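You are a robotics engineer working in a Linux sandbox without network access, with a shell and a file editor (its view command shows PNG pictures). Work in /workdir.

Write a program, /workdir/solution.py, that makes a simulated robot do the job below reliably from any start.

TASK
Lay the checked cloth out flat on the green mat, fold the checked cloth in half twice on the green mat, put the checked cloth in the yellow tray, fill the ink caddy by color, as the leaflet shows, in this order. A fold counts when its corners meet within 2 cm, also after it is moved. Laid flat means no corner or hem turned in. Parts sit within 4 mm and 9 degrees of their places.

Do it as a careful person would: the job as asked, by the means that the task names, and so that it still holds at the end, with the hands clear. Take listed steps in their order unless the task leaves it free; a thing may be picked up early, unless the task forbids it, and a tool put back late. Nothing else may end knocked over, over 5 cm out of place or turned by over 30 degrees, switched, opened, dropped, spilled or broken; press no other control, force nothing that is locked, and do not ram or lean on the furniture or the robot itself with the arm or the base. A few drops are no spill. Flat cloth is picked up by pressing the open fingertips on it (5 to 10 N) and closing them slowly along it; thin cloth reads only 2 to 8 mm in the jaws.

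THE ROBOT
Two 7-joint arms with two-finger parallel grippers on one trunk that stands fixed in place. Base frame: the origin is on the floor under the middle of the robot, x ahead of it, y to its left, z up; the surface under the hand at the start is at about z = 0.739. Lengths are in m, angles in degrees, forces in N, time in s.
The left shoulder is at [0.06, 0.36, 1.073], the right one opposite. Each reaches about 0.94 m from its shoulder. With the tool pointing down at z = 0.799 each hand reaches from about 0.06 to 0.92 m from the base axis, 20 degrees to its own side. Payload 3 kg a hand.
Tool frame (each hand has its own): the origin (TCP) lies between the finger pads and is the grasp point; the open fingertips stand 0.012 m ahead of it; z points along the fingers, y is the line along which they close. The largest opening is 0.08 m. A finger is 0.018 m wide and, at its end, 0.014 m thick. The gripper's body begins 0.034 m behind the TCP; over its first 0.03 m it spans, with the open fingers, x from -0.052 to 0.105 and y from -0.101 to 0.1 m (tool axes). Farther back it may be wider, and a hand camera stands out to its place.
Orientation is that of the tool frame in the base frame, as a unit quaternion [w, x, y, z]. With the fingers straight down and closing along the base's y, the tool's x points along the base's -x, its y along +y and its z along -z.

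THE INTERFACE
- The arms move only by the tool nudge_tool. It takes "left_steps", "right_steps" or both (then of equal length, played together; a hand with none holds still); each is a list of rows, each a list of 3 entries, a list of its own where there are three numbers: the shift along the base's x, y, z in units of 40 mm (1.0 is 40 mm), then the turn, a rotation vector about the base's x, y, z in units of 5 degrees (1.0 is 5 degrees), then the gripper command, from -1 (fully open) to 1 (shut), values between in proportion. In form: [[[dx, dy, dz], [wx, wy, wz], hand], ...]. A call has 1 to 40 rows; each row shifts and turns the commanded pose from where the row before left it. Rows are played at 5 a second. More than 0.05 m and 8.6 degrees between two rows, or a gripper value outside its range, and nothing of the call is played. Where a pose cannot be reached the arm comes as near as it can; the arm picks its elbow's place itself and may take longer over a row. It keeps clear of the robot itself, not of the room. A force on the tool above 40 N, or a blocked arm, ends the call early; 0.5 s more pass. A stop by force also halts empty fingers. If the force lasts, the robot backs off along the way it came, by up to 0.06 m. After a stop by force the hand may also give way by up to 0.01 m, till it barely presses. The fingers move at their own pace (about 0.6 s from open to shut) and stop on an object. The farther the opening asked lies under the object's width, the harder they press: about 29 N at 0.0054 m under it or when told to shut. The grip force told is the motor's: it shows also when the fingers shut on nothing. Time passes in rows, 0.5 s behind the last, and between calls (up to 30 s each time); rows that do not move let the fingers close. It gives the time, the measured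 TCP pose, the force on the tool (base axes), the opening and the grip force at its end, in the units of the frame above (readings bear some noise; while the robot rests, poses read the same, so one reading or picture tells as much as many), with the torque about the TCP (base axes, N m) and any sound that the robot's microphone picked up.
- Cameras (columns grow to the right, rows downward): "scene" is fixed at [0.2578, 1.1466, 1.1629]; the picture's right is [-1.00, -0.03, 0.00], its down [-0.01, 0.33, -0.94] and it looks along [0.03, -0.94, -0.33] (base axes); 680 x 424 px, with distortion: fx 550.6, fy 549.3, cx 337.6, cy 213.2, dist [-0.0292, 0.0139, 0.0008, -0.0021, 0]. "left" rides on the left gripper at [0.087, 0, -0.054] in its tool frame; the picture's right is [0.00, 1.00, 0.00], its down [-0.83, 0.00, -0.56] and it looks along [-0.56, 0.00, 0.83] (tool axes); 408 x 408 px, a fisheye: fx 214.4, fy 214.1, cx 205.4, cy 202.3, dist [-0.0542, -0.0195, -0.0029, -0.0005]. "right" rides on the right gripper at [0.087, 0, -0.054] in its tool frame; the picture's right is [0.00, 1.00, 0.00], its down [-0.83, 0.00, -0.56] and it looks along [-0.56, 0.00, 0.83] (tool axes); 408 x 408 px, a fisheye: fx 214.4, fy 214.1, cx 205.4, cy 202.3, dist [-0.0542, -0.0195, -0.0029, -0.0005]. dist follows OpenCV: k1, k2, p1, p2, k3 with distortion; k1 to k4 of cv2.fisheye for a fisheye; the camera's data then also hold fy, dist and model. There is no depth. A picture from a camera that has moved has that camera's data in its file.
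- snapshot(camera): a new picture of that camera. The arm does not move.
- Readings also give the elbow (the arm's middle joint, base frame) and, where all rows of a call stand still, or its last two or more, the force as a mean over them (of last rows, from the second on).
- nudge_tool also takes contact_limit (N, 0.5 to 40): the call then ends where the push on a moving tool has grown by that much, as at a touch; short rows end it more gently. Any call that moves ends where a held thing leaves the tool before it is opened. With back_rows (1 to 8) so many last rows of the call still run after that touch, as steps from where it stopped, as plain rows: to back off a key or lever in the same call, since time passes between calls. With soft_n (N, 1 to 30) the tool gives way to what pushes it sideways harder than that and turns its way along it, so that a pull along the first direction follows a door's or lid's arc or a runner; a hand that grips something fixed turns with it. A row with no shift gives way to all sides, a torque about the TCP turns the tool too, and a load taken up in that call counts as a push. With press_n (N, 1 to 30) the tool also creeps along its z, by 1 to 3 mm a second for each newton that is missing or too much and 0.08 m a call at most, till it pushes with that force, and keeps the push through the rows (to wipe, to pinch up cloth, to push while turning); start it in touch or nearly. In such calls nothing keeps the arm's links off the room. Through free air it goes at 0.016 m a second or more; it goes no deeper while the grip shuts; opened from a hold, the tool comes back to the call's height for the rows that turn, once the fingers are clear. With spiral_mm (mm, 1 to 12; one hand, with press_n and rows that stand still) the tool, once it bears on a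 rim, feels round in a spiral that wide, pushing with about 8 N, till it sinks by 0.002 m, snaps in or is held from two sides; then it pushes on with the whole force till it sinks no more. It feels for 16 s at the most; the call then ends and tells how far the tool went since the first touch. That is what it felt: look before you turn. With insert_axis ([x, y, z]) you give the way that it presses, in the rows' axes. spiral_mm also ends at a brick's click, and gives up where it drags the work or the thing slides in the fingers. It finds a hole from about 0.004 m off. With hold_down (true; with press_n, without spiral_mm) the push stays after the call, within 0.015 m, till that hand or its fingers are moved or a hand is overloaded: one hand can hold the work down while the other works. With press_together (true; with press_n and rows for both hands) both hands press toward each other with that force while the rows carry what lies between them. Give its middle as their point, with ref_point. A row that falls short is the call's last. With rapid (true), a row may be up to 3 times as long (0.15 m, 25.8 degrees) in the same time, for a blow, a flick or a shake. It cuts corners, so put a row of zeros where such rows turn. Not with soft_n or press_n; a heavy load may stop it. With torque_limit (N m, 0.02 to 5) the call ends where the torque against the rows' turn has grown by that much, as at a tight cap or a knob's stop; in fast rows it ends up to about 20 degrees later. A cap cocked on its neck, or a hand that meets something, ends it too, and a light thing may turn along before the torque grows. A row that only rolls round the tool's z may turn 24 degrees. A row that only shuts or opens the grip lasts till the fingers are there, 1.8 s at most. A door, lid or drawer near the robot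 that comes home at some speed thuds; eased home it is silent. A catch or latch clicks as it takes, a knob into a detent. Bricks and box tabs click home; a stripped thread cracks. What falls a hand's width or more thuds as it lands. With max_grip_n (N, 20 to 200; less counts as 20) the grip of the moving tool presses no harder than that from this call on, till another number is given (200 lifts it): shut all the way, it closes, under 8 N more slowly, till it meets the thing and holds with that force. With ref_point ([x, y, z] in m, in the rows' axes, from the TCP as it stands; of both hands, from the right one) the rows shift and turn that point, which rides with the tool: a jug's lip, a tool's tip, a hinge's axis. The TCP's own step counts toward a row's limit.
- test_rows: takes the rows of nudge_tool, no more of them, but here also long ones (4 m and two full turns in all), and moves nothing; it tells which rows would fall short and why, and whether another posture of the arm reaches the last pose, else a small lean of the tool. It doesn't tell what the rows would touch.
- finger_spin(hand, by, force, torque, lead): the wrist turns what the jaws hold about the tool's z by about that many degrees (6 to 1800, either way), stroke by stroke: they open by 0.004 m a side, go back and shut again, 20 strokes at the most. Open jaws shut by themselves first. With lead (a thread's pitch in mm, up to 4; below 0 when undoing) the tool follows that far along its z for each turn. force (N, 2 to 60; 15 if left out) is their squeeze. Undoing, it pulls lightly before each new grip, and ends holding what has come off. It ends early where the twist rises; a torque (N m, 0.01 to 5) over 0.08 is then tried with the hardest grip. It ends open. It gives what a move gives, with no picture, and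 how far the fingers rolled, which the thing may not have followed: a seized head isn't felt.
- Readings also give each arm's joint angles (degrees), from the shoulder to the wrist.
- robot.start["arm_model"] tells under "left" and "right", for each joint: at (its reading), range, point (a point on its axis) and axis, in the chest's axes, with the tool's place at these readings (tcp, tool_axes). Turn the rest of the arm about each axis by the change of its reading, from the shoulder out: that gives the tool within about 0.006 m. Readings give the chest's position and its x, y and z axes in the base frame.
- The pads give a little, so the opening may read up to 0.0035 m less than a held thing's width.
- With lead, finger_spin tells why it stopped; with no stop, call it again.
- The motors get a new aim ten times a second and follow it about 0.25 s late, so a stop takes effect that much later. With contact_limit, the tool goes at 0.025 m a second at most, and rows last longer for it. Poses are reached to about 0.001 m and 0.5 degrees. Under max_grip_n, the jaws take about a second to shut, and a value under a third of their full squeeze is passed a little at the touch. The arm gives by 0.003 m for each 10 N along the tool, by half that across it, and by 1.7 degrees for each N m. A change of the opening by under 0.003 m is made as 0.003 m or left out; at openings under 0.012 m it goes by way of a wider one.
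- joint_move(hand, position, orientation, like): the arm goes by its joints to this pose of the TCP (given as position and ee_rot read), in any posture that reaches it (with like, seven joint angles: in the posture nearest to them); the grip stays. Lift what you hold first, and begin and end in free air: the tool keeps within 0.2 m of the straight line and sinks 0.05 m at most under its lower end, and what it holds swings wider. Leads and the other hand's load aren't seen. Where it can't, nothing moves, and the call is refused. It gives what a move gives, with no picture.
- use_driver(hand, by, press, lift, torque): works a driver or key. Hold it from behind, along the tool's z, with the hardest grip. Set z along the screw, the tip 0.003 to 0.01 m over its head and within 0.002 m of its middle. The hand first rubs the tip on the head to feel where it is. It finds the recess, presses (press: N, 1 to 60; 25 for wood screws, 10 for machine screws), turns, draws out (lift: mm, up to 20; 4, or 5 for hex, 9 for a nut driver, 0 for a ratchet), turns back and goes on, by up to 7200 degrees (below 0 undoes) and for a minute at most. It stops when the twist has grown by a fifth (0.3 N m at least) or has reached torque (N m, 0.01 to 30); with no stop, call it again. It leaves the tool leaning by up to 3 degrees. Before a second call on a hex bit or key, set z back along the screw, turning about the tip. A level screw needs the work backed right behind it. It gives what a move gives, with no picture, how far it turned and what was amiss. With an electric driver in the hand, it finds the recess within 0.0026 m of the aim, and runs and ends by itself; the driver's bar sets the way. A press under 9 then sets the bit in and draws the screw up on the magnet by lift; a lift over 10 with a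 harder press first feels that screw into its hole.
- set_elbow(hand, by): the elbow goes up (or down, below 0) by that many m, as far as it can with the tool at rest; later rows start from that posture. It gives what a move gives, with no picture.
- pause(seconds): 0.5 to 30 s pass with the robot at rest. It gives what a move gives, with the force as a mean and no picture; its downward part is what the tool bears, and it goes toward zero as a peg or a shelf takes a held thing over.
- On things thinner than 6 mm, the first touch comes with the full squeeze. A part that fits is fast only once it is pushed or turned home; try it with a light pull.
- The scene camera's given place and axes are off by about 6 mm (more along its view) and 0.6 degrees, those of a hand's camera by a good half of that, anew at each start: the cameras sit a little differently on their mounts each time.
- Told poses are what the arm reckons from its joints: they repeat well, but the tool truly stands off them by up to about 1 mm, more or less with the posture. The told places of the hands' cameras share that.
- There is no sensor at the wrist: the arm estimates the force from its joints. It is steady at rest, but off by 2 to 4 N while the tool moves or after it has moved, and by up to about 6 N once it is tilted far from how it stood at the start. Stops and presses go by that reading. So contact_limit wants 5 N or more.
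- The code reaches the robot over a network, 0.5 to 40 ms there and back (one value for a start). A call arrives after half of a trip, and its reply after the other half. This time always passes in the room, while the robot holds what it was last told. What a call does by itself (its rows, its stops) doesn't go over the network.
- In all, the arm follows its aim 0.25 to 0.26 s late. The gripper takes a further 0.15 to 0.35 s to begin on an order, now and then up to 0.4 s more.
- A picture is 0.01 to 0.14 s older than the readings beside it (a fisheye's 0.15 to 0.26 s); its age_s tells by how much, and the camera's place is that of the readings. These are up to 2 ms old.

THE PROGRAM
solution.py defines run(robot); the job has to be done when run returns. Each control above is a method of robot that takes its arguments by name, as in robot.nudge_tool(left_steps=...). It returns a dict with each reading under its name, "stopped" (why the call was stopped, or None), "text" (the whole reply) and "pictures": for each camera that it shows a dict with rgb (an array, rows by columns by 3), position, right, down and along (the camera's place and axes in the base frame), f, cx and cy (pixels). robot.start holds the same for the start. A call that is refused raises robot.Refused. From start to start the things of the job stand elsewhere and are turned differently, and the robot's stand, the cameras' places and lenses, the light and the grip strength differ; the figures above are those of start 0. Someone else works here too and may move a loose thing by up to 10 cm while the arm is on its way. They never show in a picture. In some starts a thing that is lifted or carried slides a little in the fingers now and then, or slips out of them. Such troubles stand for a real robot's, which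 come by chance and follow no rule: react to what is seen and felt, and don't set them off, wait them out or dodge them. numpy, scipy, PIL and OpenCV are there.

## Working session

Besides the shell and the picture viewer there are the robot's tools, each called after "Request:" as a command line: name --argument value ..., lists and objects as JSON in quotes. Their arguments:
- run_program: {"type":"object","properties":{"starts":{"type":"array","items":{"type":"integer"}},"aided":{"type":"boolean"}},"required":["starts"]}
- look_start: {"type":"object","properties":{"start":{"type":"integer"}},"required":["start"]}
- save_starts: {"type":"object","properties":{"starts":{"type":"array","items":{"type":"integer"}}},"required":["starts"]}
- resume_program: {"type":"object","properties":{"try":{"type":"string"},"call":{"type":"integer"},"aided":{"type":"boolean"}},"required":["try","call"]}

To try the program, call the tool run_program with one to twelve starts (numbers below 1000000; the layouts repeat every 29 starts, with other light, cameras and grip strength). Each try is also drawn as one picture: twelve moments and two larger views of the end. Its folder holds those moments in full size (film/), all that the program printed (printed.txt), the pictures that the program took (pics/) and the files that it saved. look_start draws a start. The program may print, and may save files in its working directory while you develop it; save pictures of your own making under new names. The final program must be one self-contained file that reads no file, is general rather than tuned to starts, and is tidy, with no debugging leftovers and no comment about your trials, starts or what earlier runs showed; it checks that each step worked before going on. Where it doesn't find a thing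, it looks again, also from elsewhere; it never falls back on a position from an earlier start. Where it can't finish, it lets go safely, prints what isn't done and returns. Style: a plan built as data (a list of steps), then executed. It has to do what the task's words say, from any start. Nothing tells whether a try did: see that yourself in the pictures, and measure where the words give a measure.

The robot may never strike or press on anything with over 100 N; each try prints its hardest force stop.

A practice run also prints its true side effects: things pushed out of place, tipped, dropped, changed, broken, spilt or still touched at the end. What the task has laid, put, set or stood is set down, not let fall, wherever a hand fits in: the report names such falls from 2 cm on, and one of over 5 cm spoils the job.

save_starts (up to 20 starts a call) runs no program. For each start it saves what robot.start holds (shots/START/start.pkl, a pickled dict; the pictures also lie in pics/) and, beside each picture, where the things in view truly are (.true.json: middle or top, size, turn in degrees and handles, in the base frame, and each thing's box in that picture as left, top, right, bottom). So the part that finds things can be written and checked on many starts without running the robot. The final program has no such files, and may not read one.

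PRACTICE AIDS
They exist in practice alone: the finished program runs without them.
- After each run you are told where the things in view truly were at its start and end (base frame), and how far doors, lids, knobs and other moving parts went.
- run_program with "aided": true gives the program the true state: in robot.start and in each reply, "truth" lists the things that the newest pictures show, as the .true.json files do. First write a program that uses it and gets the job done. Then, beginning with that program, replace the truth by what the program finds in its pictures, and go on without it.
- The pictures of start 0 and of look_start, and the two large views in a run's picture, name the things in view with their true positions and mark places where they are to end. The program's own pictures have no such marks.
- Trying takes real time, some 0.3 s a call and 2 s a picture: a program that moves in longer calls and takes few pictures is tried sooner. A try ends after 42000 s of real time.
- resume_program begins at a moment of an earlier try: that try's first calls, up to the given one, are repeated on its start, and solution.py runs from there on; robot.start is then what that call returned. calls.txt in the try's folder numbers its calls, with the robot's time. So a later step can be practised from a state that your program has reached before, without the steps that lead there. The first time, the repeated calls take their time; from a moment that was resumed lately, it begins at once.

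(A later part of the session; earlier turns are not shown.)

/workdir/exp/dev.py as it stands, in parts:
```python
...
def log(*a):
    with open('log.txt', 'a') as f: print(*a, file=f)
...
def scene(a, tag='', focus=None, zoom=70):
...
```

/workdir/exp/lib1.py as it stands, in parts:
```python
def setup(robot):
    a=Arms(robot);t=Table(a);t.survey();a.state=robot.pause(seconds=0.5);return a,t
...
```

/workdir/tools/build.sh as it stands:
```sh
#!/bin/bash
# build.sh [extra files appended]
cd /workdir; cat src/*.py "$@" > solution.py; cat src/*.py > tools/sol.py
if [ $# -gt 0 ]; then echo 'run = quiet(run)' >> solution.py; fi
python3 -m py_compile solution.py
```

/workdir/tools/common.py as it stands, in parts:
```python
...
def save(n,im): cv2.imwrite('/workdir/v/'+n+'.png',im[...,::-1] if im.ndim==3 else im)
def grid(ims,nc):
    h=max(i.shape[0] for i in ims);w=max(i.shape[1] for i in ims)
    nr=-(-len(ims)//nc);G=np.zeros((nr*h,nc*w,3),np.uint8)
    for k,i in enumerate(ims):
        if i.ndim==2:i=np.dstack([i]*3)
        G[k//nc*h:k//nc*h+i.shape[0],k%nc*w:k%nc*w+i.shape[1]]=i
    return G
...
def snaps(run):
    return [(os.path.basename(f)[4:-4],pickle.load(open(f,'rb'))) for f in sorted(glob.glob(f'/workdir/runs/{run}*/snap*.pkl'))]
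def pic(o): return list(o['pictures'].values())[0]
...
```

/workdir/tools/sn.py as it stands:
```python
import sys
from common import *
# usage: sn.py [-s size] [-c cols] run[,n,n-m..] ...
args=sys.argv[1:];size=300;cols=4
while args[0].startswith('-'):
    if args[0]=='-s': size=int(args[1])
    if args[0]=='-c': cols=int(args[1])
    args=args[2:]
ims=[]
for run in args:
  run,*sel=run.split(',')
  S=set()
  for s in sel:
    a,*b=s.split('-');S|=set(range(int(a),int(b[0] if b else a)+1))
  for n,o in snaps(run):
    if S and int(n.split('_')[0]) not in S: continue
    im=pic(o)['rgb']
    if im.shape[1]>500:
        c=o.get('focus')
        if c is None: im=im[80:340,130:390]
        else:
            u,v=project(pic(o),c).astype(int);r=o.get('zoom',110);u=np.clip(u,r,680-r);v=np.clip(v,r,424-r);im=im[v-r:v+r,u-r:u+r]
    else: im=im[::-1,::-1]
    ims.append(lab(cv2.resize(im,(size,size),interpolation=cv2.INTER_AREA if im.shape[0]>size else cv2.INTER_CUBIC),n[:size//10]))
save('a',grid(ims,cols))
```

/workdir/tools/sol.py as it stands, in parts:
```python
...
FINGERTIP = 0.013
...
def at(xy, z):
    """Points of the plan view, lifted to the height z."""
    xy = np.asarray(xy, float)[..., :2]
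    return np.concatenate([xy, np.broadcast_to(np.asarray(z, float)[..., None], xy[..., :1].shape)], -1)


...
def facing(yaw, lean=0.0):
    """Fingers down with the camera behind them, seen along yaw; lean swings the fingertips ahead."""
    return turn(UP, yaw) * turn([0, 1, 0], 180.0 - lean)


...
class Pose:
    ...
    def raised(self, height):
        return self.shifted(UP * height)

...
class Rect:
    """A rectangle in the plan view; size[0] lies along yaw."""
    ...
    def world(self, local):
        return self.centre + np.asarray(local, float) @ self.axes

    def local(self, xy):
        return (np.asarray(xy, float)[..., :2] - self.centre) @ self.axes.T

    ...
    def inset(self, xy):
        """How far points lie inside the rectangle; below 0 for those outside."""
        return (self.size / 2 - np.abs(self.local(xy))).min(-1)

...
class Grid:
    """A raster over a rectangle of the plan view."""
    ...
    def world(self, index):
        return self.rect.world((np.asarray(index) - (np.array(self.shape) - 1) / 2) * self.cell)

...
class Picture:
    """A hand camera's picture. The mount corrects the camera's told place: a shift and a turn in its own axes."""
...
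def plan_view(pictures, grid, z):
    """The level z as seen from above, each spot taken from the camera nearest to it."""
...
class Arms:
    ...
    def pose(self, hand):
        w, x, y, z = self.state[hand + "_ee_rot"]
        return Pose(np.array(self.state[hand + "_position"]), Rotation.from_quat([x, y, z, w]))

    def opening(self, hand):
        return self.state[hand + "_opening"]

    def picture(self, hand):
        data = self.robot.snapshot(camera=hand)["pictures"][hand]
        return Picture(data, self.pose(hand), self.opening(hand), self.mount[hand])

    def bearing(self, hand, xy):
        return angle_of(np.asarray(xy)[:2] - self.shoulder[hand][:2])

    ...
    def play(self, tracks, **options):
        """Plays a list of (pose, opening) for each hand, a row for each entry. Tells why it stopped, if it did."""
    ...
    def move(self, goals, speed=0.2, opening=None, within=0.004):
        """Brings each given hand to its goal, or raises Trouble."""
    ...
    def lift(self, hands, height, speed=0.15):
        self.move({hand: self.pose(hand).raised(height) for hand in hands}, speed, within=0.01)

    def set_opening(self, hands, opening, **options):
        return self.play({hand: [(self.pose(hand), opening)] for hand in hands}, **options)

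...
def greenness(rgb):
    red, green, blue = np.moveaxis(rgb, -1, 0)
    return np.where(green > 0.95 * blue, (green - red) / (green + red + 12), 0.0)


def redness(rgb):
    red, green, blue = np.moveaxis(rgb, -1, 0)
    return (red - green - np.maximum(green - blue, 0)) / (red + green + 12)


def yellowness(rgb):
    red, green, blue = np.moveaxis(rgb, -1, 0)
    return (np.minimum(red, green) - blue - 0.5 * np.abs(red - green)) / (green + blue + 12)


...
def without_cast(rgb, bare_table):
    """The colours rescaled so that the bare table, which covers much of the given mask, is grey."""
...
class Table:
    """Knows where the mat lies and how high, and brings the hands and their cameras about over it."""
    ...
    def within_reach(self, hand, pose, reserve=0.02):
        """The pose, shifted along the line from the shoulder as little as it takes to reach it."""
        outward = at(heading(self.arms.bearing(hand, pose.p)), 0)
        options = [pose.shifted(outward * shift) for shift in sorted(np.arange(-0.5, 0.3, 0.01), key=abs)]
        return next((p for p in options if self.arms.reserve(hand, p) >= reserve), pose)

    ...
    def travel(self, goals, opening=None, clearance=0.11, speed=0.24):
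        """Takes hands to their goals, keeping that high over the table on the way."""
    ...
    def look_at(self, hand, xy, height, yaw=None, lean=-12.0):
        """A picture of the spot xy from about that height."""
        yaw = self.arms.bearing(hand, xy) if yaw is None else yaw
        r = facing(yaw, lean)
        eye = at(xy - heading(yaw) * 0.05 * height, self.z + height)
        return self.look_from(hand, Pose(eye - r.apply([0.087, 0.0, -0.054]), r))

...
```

View /workdir/v/a.png

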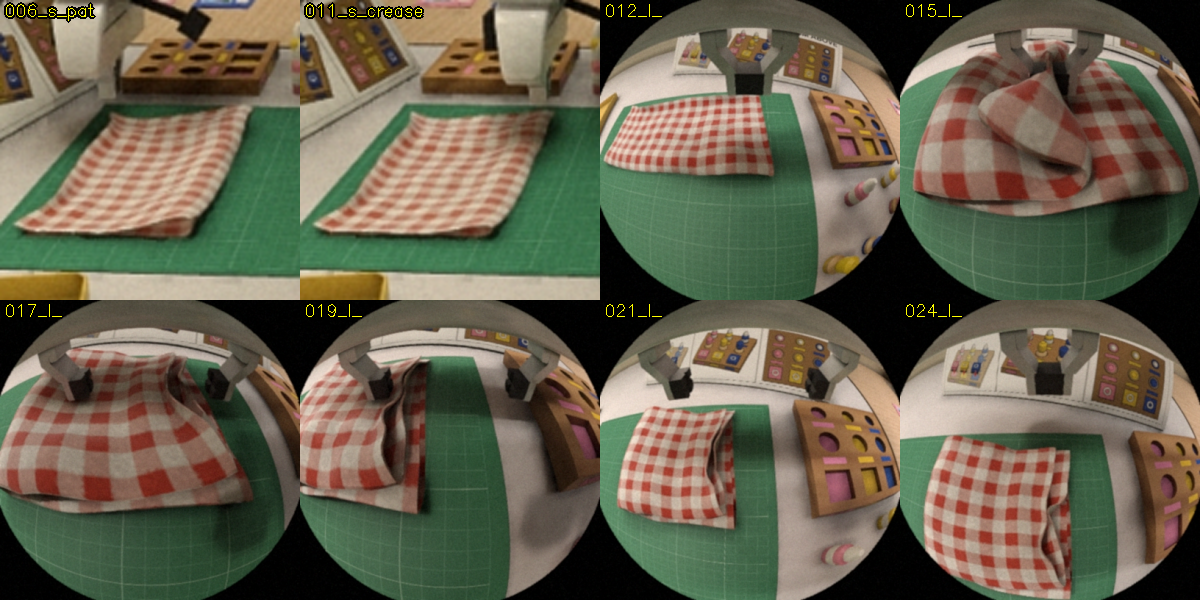

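```bash
cd /workdir && cat > exp/e19.py <<'E'
def run(robot):
    a,t=setup(robot);h='left'
    scene(a,'start');c=np.array(TRUTH['checked cloth']['centre'])
    t.look_at(h,c[:2],0.24)
    log('CHECKPOINT',a.state['clock'])
    top=TRUTH['checked cloth']['top_z']
    P=Pose(at(c,t.z+FINGERTIP+0.008),facing(a.bearing(h,c)))
    t.travel({h:P},0.05,clearance=0.13)
    a.set_opening([h],0);log(a.opening(h));a.picture(h)
    a.lift([h],0.1);scene(a,'lift')
    m=t.mat
    a.move({h:t.within_reach(h,Pose(at(m.world([0,0.15]),t.z+0.36),facing(a.bearing(h,m.centre))))});scene(a,'hang',zoom=110)
    p=a.pose(h)
    a.play({h:[(p.raised(z),0) for z in (0.06,0.06,-0.03,-0.03)*2+(0,)]},rapid=True);scene(a,'shaken',zoom=110)
    a.move({h:Pose(at(m.world([0,0.25]),t.z+0.25),facing(0))})
    a.move({h:t.within_reach(h,Pose(at(m.world([0,-0.05]),t.z+0.025),facing(0)))},0.1);scene(a,'down')
    a.set_opening([h],0.06);a.lift([h],0.1);t.look_at(h,m.centre,0.26);scene(a,'done')
E
tools/build.sh exp/dev.py exp/lib1.py exp/e19.py
```

```text
(no output)
```

Request:
run_program --starts '[4,15,20]' --aided true

```text
start 4: the program ran to its end; ended at 74 s after 50 calls; force stops 0; side effects: none; picture: runs/036_start4/film.png
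truly, at the start (base frame, m): checked cloth middle [0.459, 0.283, 0.761], its own corners [[0.43, 0.4, 0.743], [0.415, 0.201, 0.745], [0.528, 0.315, 0.743], [0.445, 0.331, 0.752]], 25% lying open; green mat top [0.61, -0.038, 0.744], turned -83.0 degrees; yellow tray top [0.729, 0.317, 0.746], turned -102.0 degrees; pink ink cube middle [0.5, -0.355, 0.753], turned -6.0 degrees; pink dauber middle [0.592, -0.385, 0.768], turned -74.0 degrees; pink ink refill middle [0.61, -0.32, 0.772], turned -174.0 degrees; yellow ink cube middle [0.474, -0.425, 0.753], turned 15.0 degrees; yellow dauber middle [0.569, -0.329, 0.768], turned -80.0 degrees; yellow ink refill middle [0.499, -0.478, 0.772], turned 162.0 degrees; blue ink cube middle [0.558, -0.269, 0.753], turned 104.0 degrees; blue dauber middle [0.641, -0.384, 0.768], turned 95.0 degrees; blue ink refill middle [0.518, -0.402, 0.772], turned 6.0 degrees; oak ink caddy middle [0.744, -0.349, 0.753], turned -83.0 degrees; yellow tray middle [0.729, 0.317, 0.756], turned -102.0 degrees; folded blue baby t-shirt middle [0.537, 0.552, 0.771]; folded blue baby t-shirt middle [0.532, 0.546, 0.752]
truly, at the end (base frame, m): checked cloth middle [0.612, -0.009, 0.758], its own corners [[0.55, 0.077, 0.748], [0.54, 0.109, 0.745], [0.717, -0.013, 0.779], [0.602, 0.016, 0.758]], 30% lying open; green mat top [0.61, -0.038, 0.744], turned -83.0 degrees; yellow tray top [0.729, 0.317, 0.746], turned -102.0 degrees; pink ink cube middle [0.5, -0.355, 0.753], turned -6.0 degrees; pink dauber middle [0.592, -0.385, 0.768], turned -74.0 degrees; pink ink refill middle [0.61, -0.32, 0.772], turned -174.0 degrees; yellow ink cube middle [0.474, -0.425, 0.753], turned 15.0 degrees; yellow dauber middle [0.569, -0.329, 0.768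], turned -80.0 degrees; yellow ink refill middle [0.499, -0.478, 0.772], turned 162.0 degrees; blue ink cube middle [0.558, -0.269, 0.753], turned 104.0 degrees; blue dauber middle [0.641, -0.384, 0.768], turned 95.0 degrees; blue ink refill middle [0.518, -0.402, 0.772], turned 6.0 degrees; ink caddy leaflet middle [0.929, -0.032, 0.875], turned -89.0 degrees; oak ink caddy middle [0.744, -0.349, 0.753], turned -83.0 degrees; yellow tray middle [0.729, 0.317, 0.756], turned -102.0 degrees

start 15: the program ran to its end; ended at 75 s after 51 calls; force stops 0; side effects: none; picture: runs/036_start15/film.png
truly, at the start (base frame, m): checked cloth middle [0.547, 0.201, 0.765], its own corners [[0.527, 0.331, 0.75], [0.519, 0.13, 0.749], [0.642, 0.208, 0.747], [0.578, 0.262, 0.747]], 26% lying open; green mat top [0.688, -0.1, 0.749], turned -86.0 degrees; yellow tray top [0.824, 0.239, 0.751], turned -95.0 degrees; pink ink cube middle [0.557, -0.442, 0.757], turned 174.0 degrees; pink dauber middle [0.677, -0.5, 0.773], turned -111.0 degrees; pink ink refill middle [0.663, -0.362, 0.777], turned -86.0 degrees; yellow ink cube middle [0.575, -0.513, 0.757], turned -66.0 degrees; yellow dauber middle [0.609, -0.378, 0.773], turned -64.0 degrees; yellow ink refill middle [0.675, -0.407, 0.777], turned -60.0 degrees; blue ink cube middle [0.546, -0.364, 0.757], turned -92.0 degrees; blue dauber middle [0.627, -0.434, 0.773], turned -62.0 degrees; blue ink refill middle [0.638, -0.322, 0.777], turned -125.0 degrees; yellow tray middle [0.824, 0.239, 0.761], turned -95.0 degrees
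truly, at the end (base frame, m): checked cloth middle [0.658, -0.053, 0.766], its own corners [[0.605, 0.032, 0.761], [0.627, 0.052, 0.749], [0.775, 0.039, 0.749], [0.683, -0.058, 0.768]], 32% lying open; green mat top [0.688, -0.1, 0.749], turned -86.0 degrees; yellow tray top [0.824, 0.239, 0.751], turned -95.0 degrees; pink ink cube middle [0.557, -0.442, 0.757], turned 174.0 degrees; pink dauber middle [0.677, -0.5, 0.773], turned -111.0 degrees; pink ink refill middle [0.663, -0.362, 0.777], turned -86.0 degrees; yellow ink cube middle [0.575, -0.513, 0.757], turned -66.0 degrees; yellow dauber middle [0.609, -0.378, 0.773], turned -64.0 degrees; yellow ink refill middle [0.675, -0.407, 0.777], turned -60.0 degrees; blue ink cube middle [0.546, -0.364, 0.757], turned -92.0 degrees; blue dauber middle [0.627, -0.434, 0.773], turned -62.0 degrees; blue ink refill middle [0.638, -0.322, 0.777], turned -125.0 degrees; yellow tray middle [0.824, 0.239, 0.761], turned -95.0 degrees; ink caddy leaflet middle [1.036, -0.1, 0.879], turned -99.0 degrees; oak ink caddy middle [0.807, -0.418, 0.758], turned -86.0 degrees

start 20: the program ran to its end; ended at 74 s after 49 calls; force stops 0; side effects: none; picture: runs/036_start20/film.png
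truly, at the start (base frame, m): checked cloth middle [0.365, -0.148, 0.772], its own corners [[0.359, -0.089, 0.749], [0.354, -0.134, 0.746], [0.391, -0.185, 0.747], [0.411, -0.096, 0.746]], 22% lying open; green mat top [0.472, -0.456, 0.747], turned -86.0 degrees; yellow tray top [0.594, -0.098, 0.749], turned -84.0 degrees; pink ink cube middle [0.314, -0.757, 0.756], turned 128.0 degrees; pink dauber middle [0.401, -0.723, 0.771], turned -113.0 degrees; pink ink refill middle [0.326, -0.813, 0.775], turned 95.0 degrees; yellow ink cube middle [0.376, -0.866, 0.756], turned -80.0 degrees; yellow dauber middle [0.467, -0.869, 0.771], turned 129.0 degrees; yellow ink refill middle [0.474, -0.804, 0.775], turned 166.0 degrees; blue ink cube middle [0.314, -0.697, 0.756], turned 89.0 degrees; blue dauber middle [0.461, -0.751, 0.771], turned -101.0 degrees; blue ink refill middle [0.33, -0.9, 0.775], turned 113.0 degrees; folded blue baby t-shirt middle [0.429, 0.137, 0.774]; folded blue baby t-shirt middle [0.424, 0.13, 0.755]; oak ink caddy middle [0.589, -0.774, 0.756], turned -86.0 degrees; ink caddy leaflet middle [0.809, -0.489, 0.878], turned -95.0 degrees
truly, at the end (base frame, m): checked cloth middle [0.398, -0.325, 0.761], its own corners [[0.365, -0.241, 0.746], [0.391, -0.345, 0.748], [0.447, -0.322, 0.755], [0.397, -0.237, 0.746]], 22% lying open; green mat top [0.472, -0.456, 0.747], turned -86.0 degrees; yellow tray top [0.594, -0.098, 0.749], turned -84.0 degrees; pink ink cube middle [0.314, -0.757, 0.756], turned 128.0 degrees; pink dauber middle [0.401, -0.723, 0.771], turned -113.0 degrees; pink ink refill middle [0.326, -0.813, 0.775], turned 95.0 degrees; yellow ink cube middle [0.376, -0.866, 0.756], turned -80.0 degrees; yellow dauber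 middle [0.467, -0.869, 0.771], turned 129.0 degrees; yellow ink refill middle [0.474, -0.804, 0.775], turned 166.0 degrees; blue ink cube middle [0.314, -0.697, 0.756], turned 89.0 degrees; blue dauber middle [0.461, -0.751, 0.771], turned -101.0 degrees; blue ink refill middle [0.33, -0.9, 0.775], turned 113.0 degrees; yellow tray middle [0.594, -0.098, 0.759], turned -84.0 degrees; oak ink caddy middle [0.589, -0.774, 0.756], turned -86.0 degrees
```

```bash
cd /workdir && for s in 15 20 4; do grep -v ^survey runs/036_start$s/log.txt; done; cd tools; python3 sn.py -s 290 -c 5 036,1,2,5,6,8
```

```text
  #11 start [[527, 331, 750], [519, 130, 749], [642, 208, 747], [578, 262, 747]] top 0.806 open 0.26
CHECKPOINT 44.0
0.0039
  #14 lift [[519, 287, 747], [528, 129, 749], [653, 211, 748], [578, 239, 836]] top 0.887 open 0.23
  #15 hang [[639, 110, 953], [654, 89, 902], [766, 38, 937], [717, 79, 1072]] top 1.127 open 0.17
  #16 shaken [[637, 103, 947], [655, 88, 900], [762, 24, 934], [715, 80, 1069]] top 1.127 open 0.16
  #17 down [[621, 12, 764], [649, 25, 750], [757, 27, 749], [684, -83, 765]] top 0.801 open 0.29
  #19 done [[605, 32, 761], [627, 52, 749], [775, 39, 749], [683, -58, 768]] top 0.798 open 0.32
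  #11 start [[359, -89, 749], [354, -134, 746], [391, -185, 747], [411, -96, 746]] top 0.835 open 0.22
CHECKPOINT 45.1
0.0063
  #14 lift [[359, -88, 747], [361, -147, 837], [389, -189, 842], [423, -150, 773]] top 0.88 open 0.14
  #15 hang [[425, -221, 959], [431, -262, 1075], [457, -306, 1079], [497, -267, 1011]] top 1.117 open 0.14
  #16 shaken [[423, -223, 957], [432, -262, 1075], [458, -307, 1079], [499, -268, 1008]] top 1.117 open 0.14
  #17 down [[387, -244, 748], [391, -342, 748], [440, -320, 759], [420, -250, 759]] top 0.789 open 0.18
  #19 done [[365, -241, 746], [391, -345, 748], [447, -322, 755], [397, -237, 746]] top 0.788 open 0.22
  #11 start [[430, 400, 743], [415, 201, 745], [528, 315, 743], [445, 331, 752]] top 0.813 open 0.25
CHECKPOINT 45.0
0.0024
  #14 lift [[389, 374, 743], [419, 204, 745], [563, 309, 754], [472, 304, 772]] top 0.876 open 0.27
  #15 hang [[558, 157, 938], [559, 91, 887], [696, 125, 989], [610, 137, 1011]] top 1.112 open 0.22
  #16 shaken [[561, 139, 935], [547, 96, 880], [691, 122, 980], [612, 137, 1005]] top 1.11 open 0.2
  #17 down [[552, 71, 748], [543, 103, 745], [716, -19, 775], [603, 8, 761]] top 0.795 open 0.29
  #19 done [[550, 77, 748], [540, 109, 745], [717, -13, 779], [602, 16, 758]] top 0.794 open 0.3
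```

```bash
cd /workdir/tools; python3 sn.py -s 300 -c 5 036,11,12,15,17,18; grep -n -B1 -A1 "4[345]\.. s" ../runs/036_start*/calls.txt | cut -c9-
```

```text
036_start15/calls.txt-29-29 41.7 s nudge_tool
036_start15/calls.txt:30:30 44.0 s nudge_tool
036_start15/calls.txt:31:31 44.0 s snapshot
036_start15/calls.txt:32:32 45.4 s nudge_tool
036_start15/calls.txt-33-33 47.1 s nudge_tool

036_start20/calls.txt-28-28 41.9 s nudge_tool
036_start20/calls.txt:29:29 45.1 s nudge_tool
036_start20/calls.txt:30:30 45.1 s snapshot
036_start20/calls.txt-31-31 46.5 s nudge_tool

036_start4/calls.txt-29-29 42.9 s nudge_tool
036_start4/calls.txt:30:30 45.0 s nudge_tool
036_start4/calls.txt:31:31 45.0 s snapshot
036_start4/calls.txt-32-32 46.3 s nudge_tool
```

View /workdir/v/a.png

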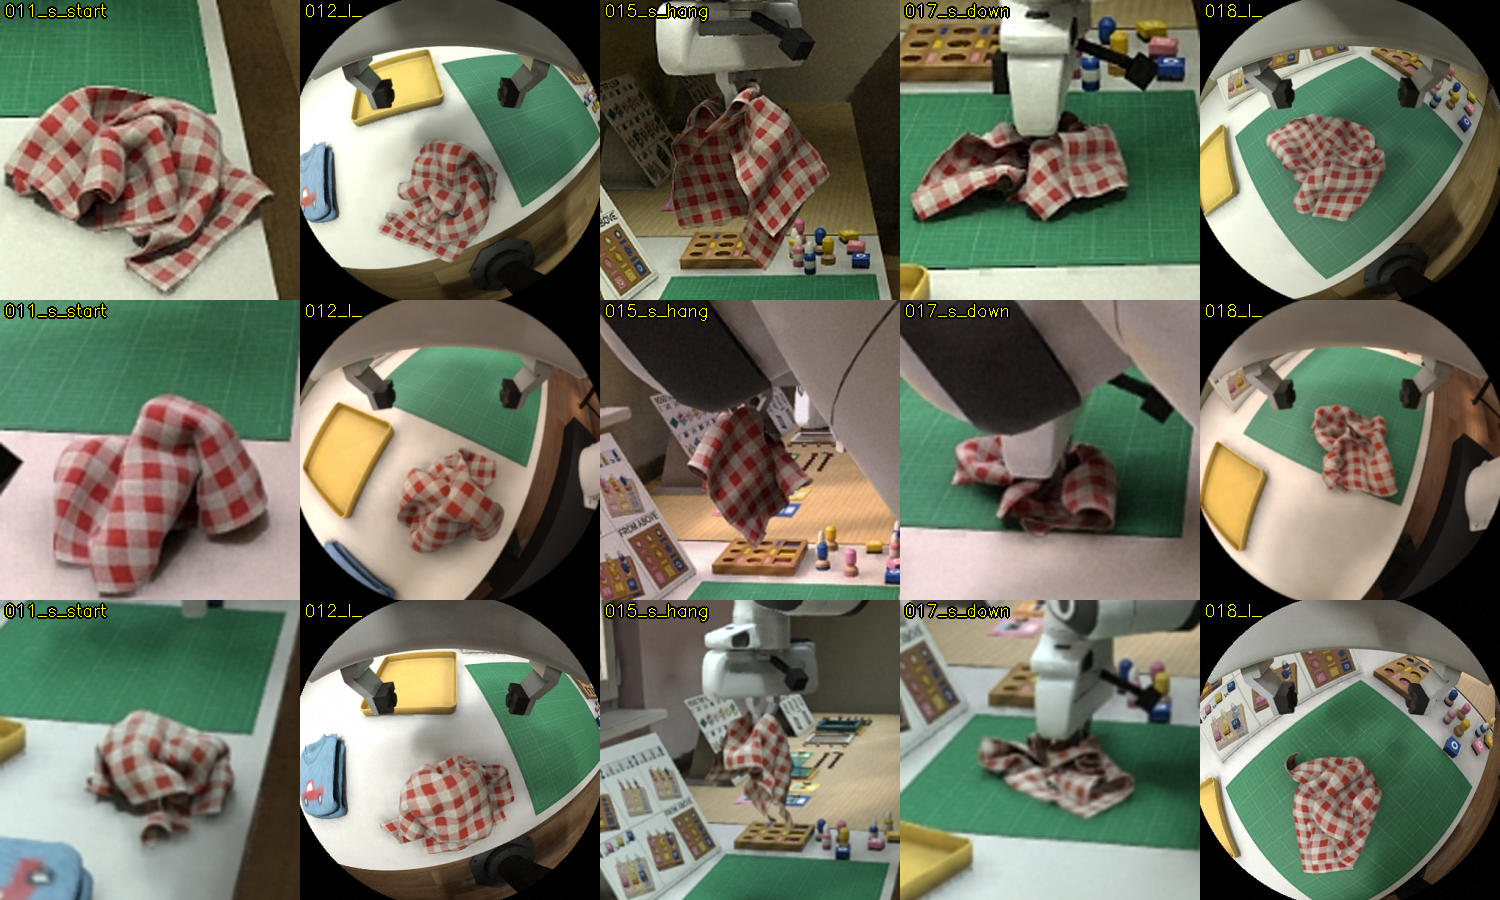

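```bash
cd /workdir/tools && cat > t4.py <<'E'
from common import *
from sol import *
def P(o):
    p=Picture(pic(o),Pose(o['tool'][0],Rotation.from_quat(o['tool'][1])),o['opening'],o['mount']);return p
def TB(o):
    t=Table(None);c,s,y,t.mat_z=o['table'];t.mat=Rect(c,s,y);return t
if __name__=='__main__':
  ims=[]
  for n,o in [x for x in snaps('023') if x[0][:3]=='011']+[x for x in snaps('036') if x[0][:3]=='012']:
    p=P(o);t=TB(o)
    g=Grid(Rect(t.mat.world([0.03,0.36]),np.array([0.56,0.62]),t.mat.yaw),0.003)
    rgb,seen=plan_view([p],g,t.z)
    rgb=without_cast(rgb,seen&(t.mat.inset(g.xy)<0)&(t.mat.local(g.xy)[...,0]>-0.19))
    r=redness(rgb);y=yellowness(rgb)
    v=np.dstack([np.where(r>0.3,255,np.where(r>0.1,130,0)),np.where(y>0.2,255,np.where(y>0.1,130,0)),(greenness(rgb)>0.12)*255]).astype(np.uint8)*seen[...,None]
    ims+=[np.clip(rgb,0,255).astype(np.uint8)[::-1,::-1],v[::-1,::-1]]
  save('a',grid(ims,6))
E
python3 t4.py
```

```text
(no output)
```

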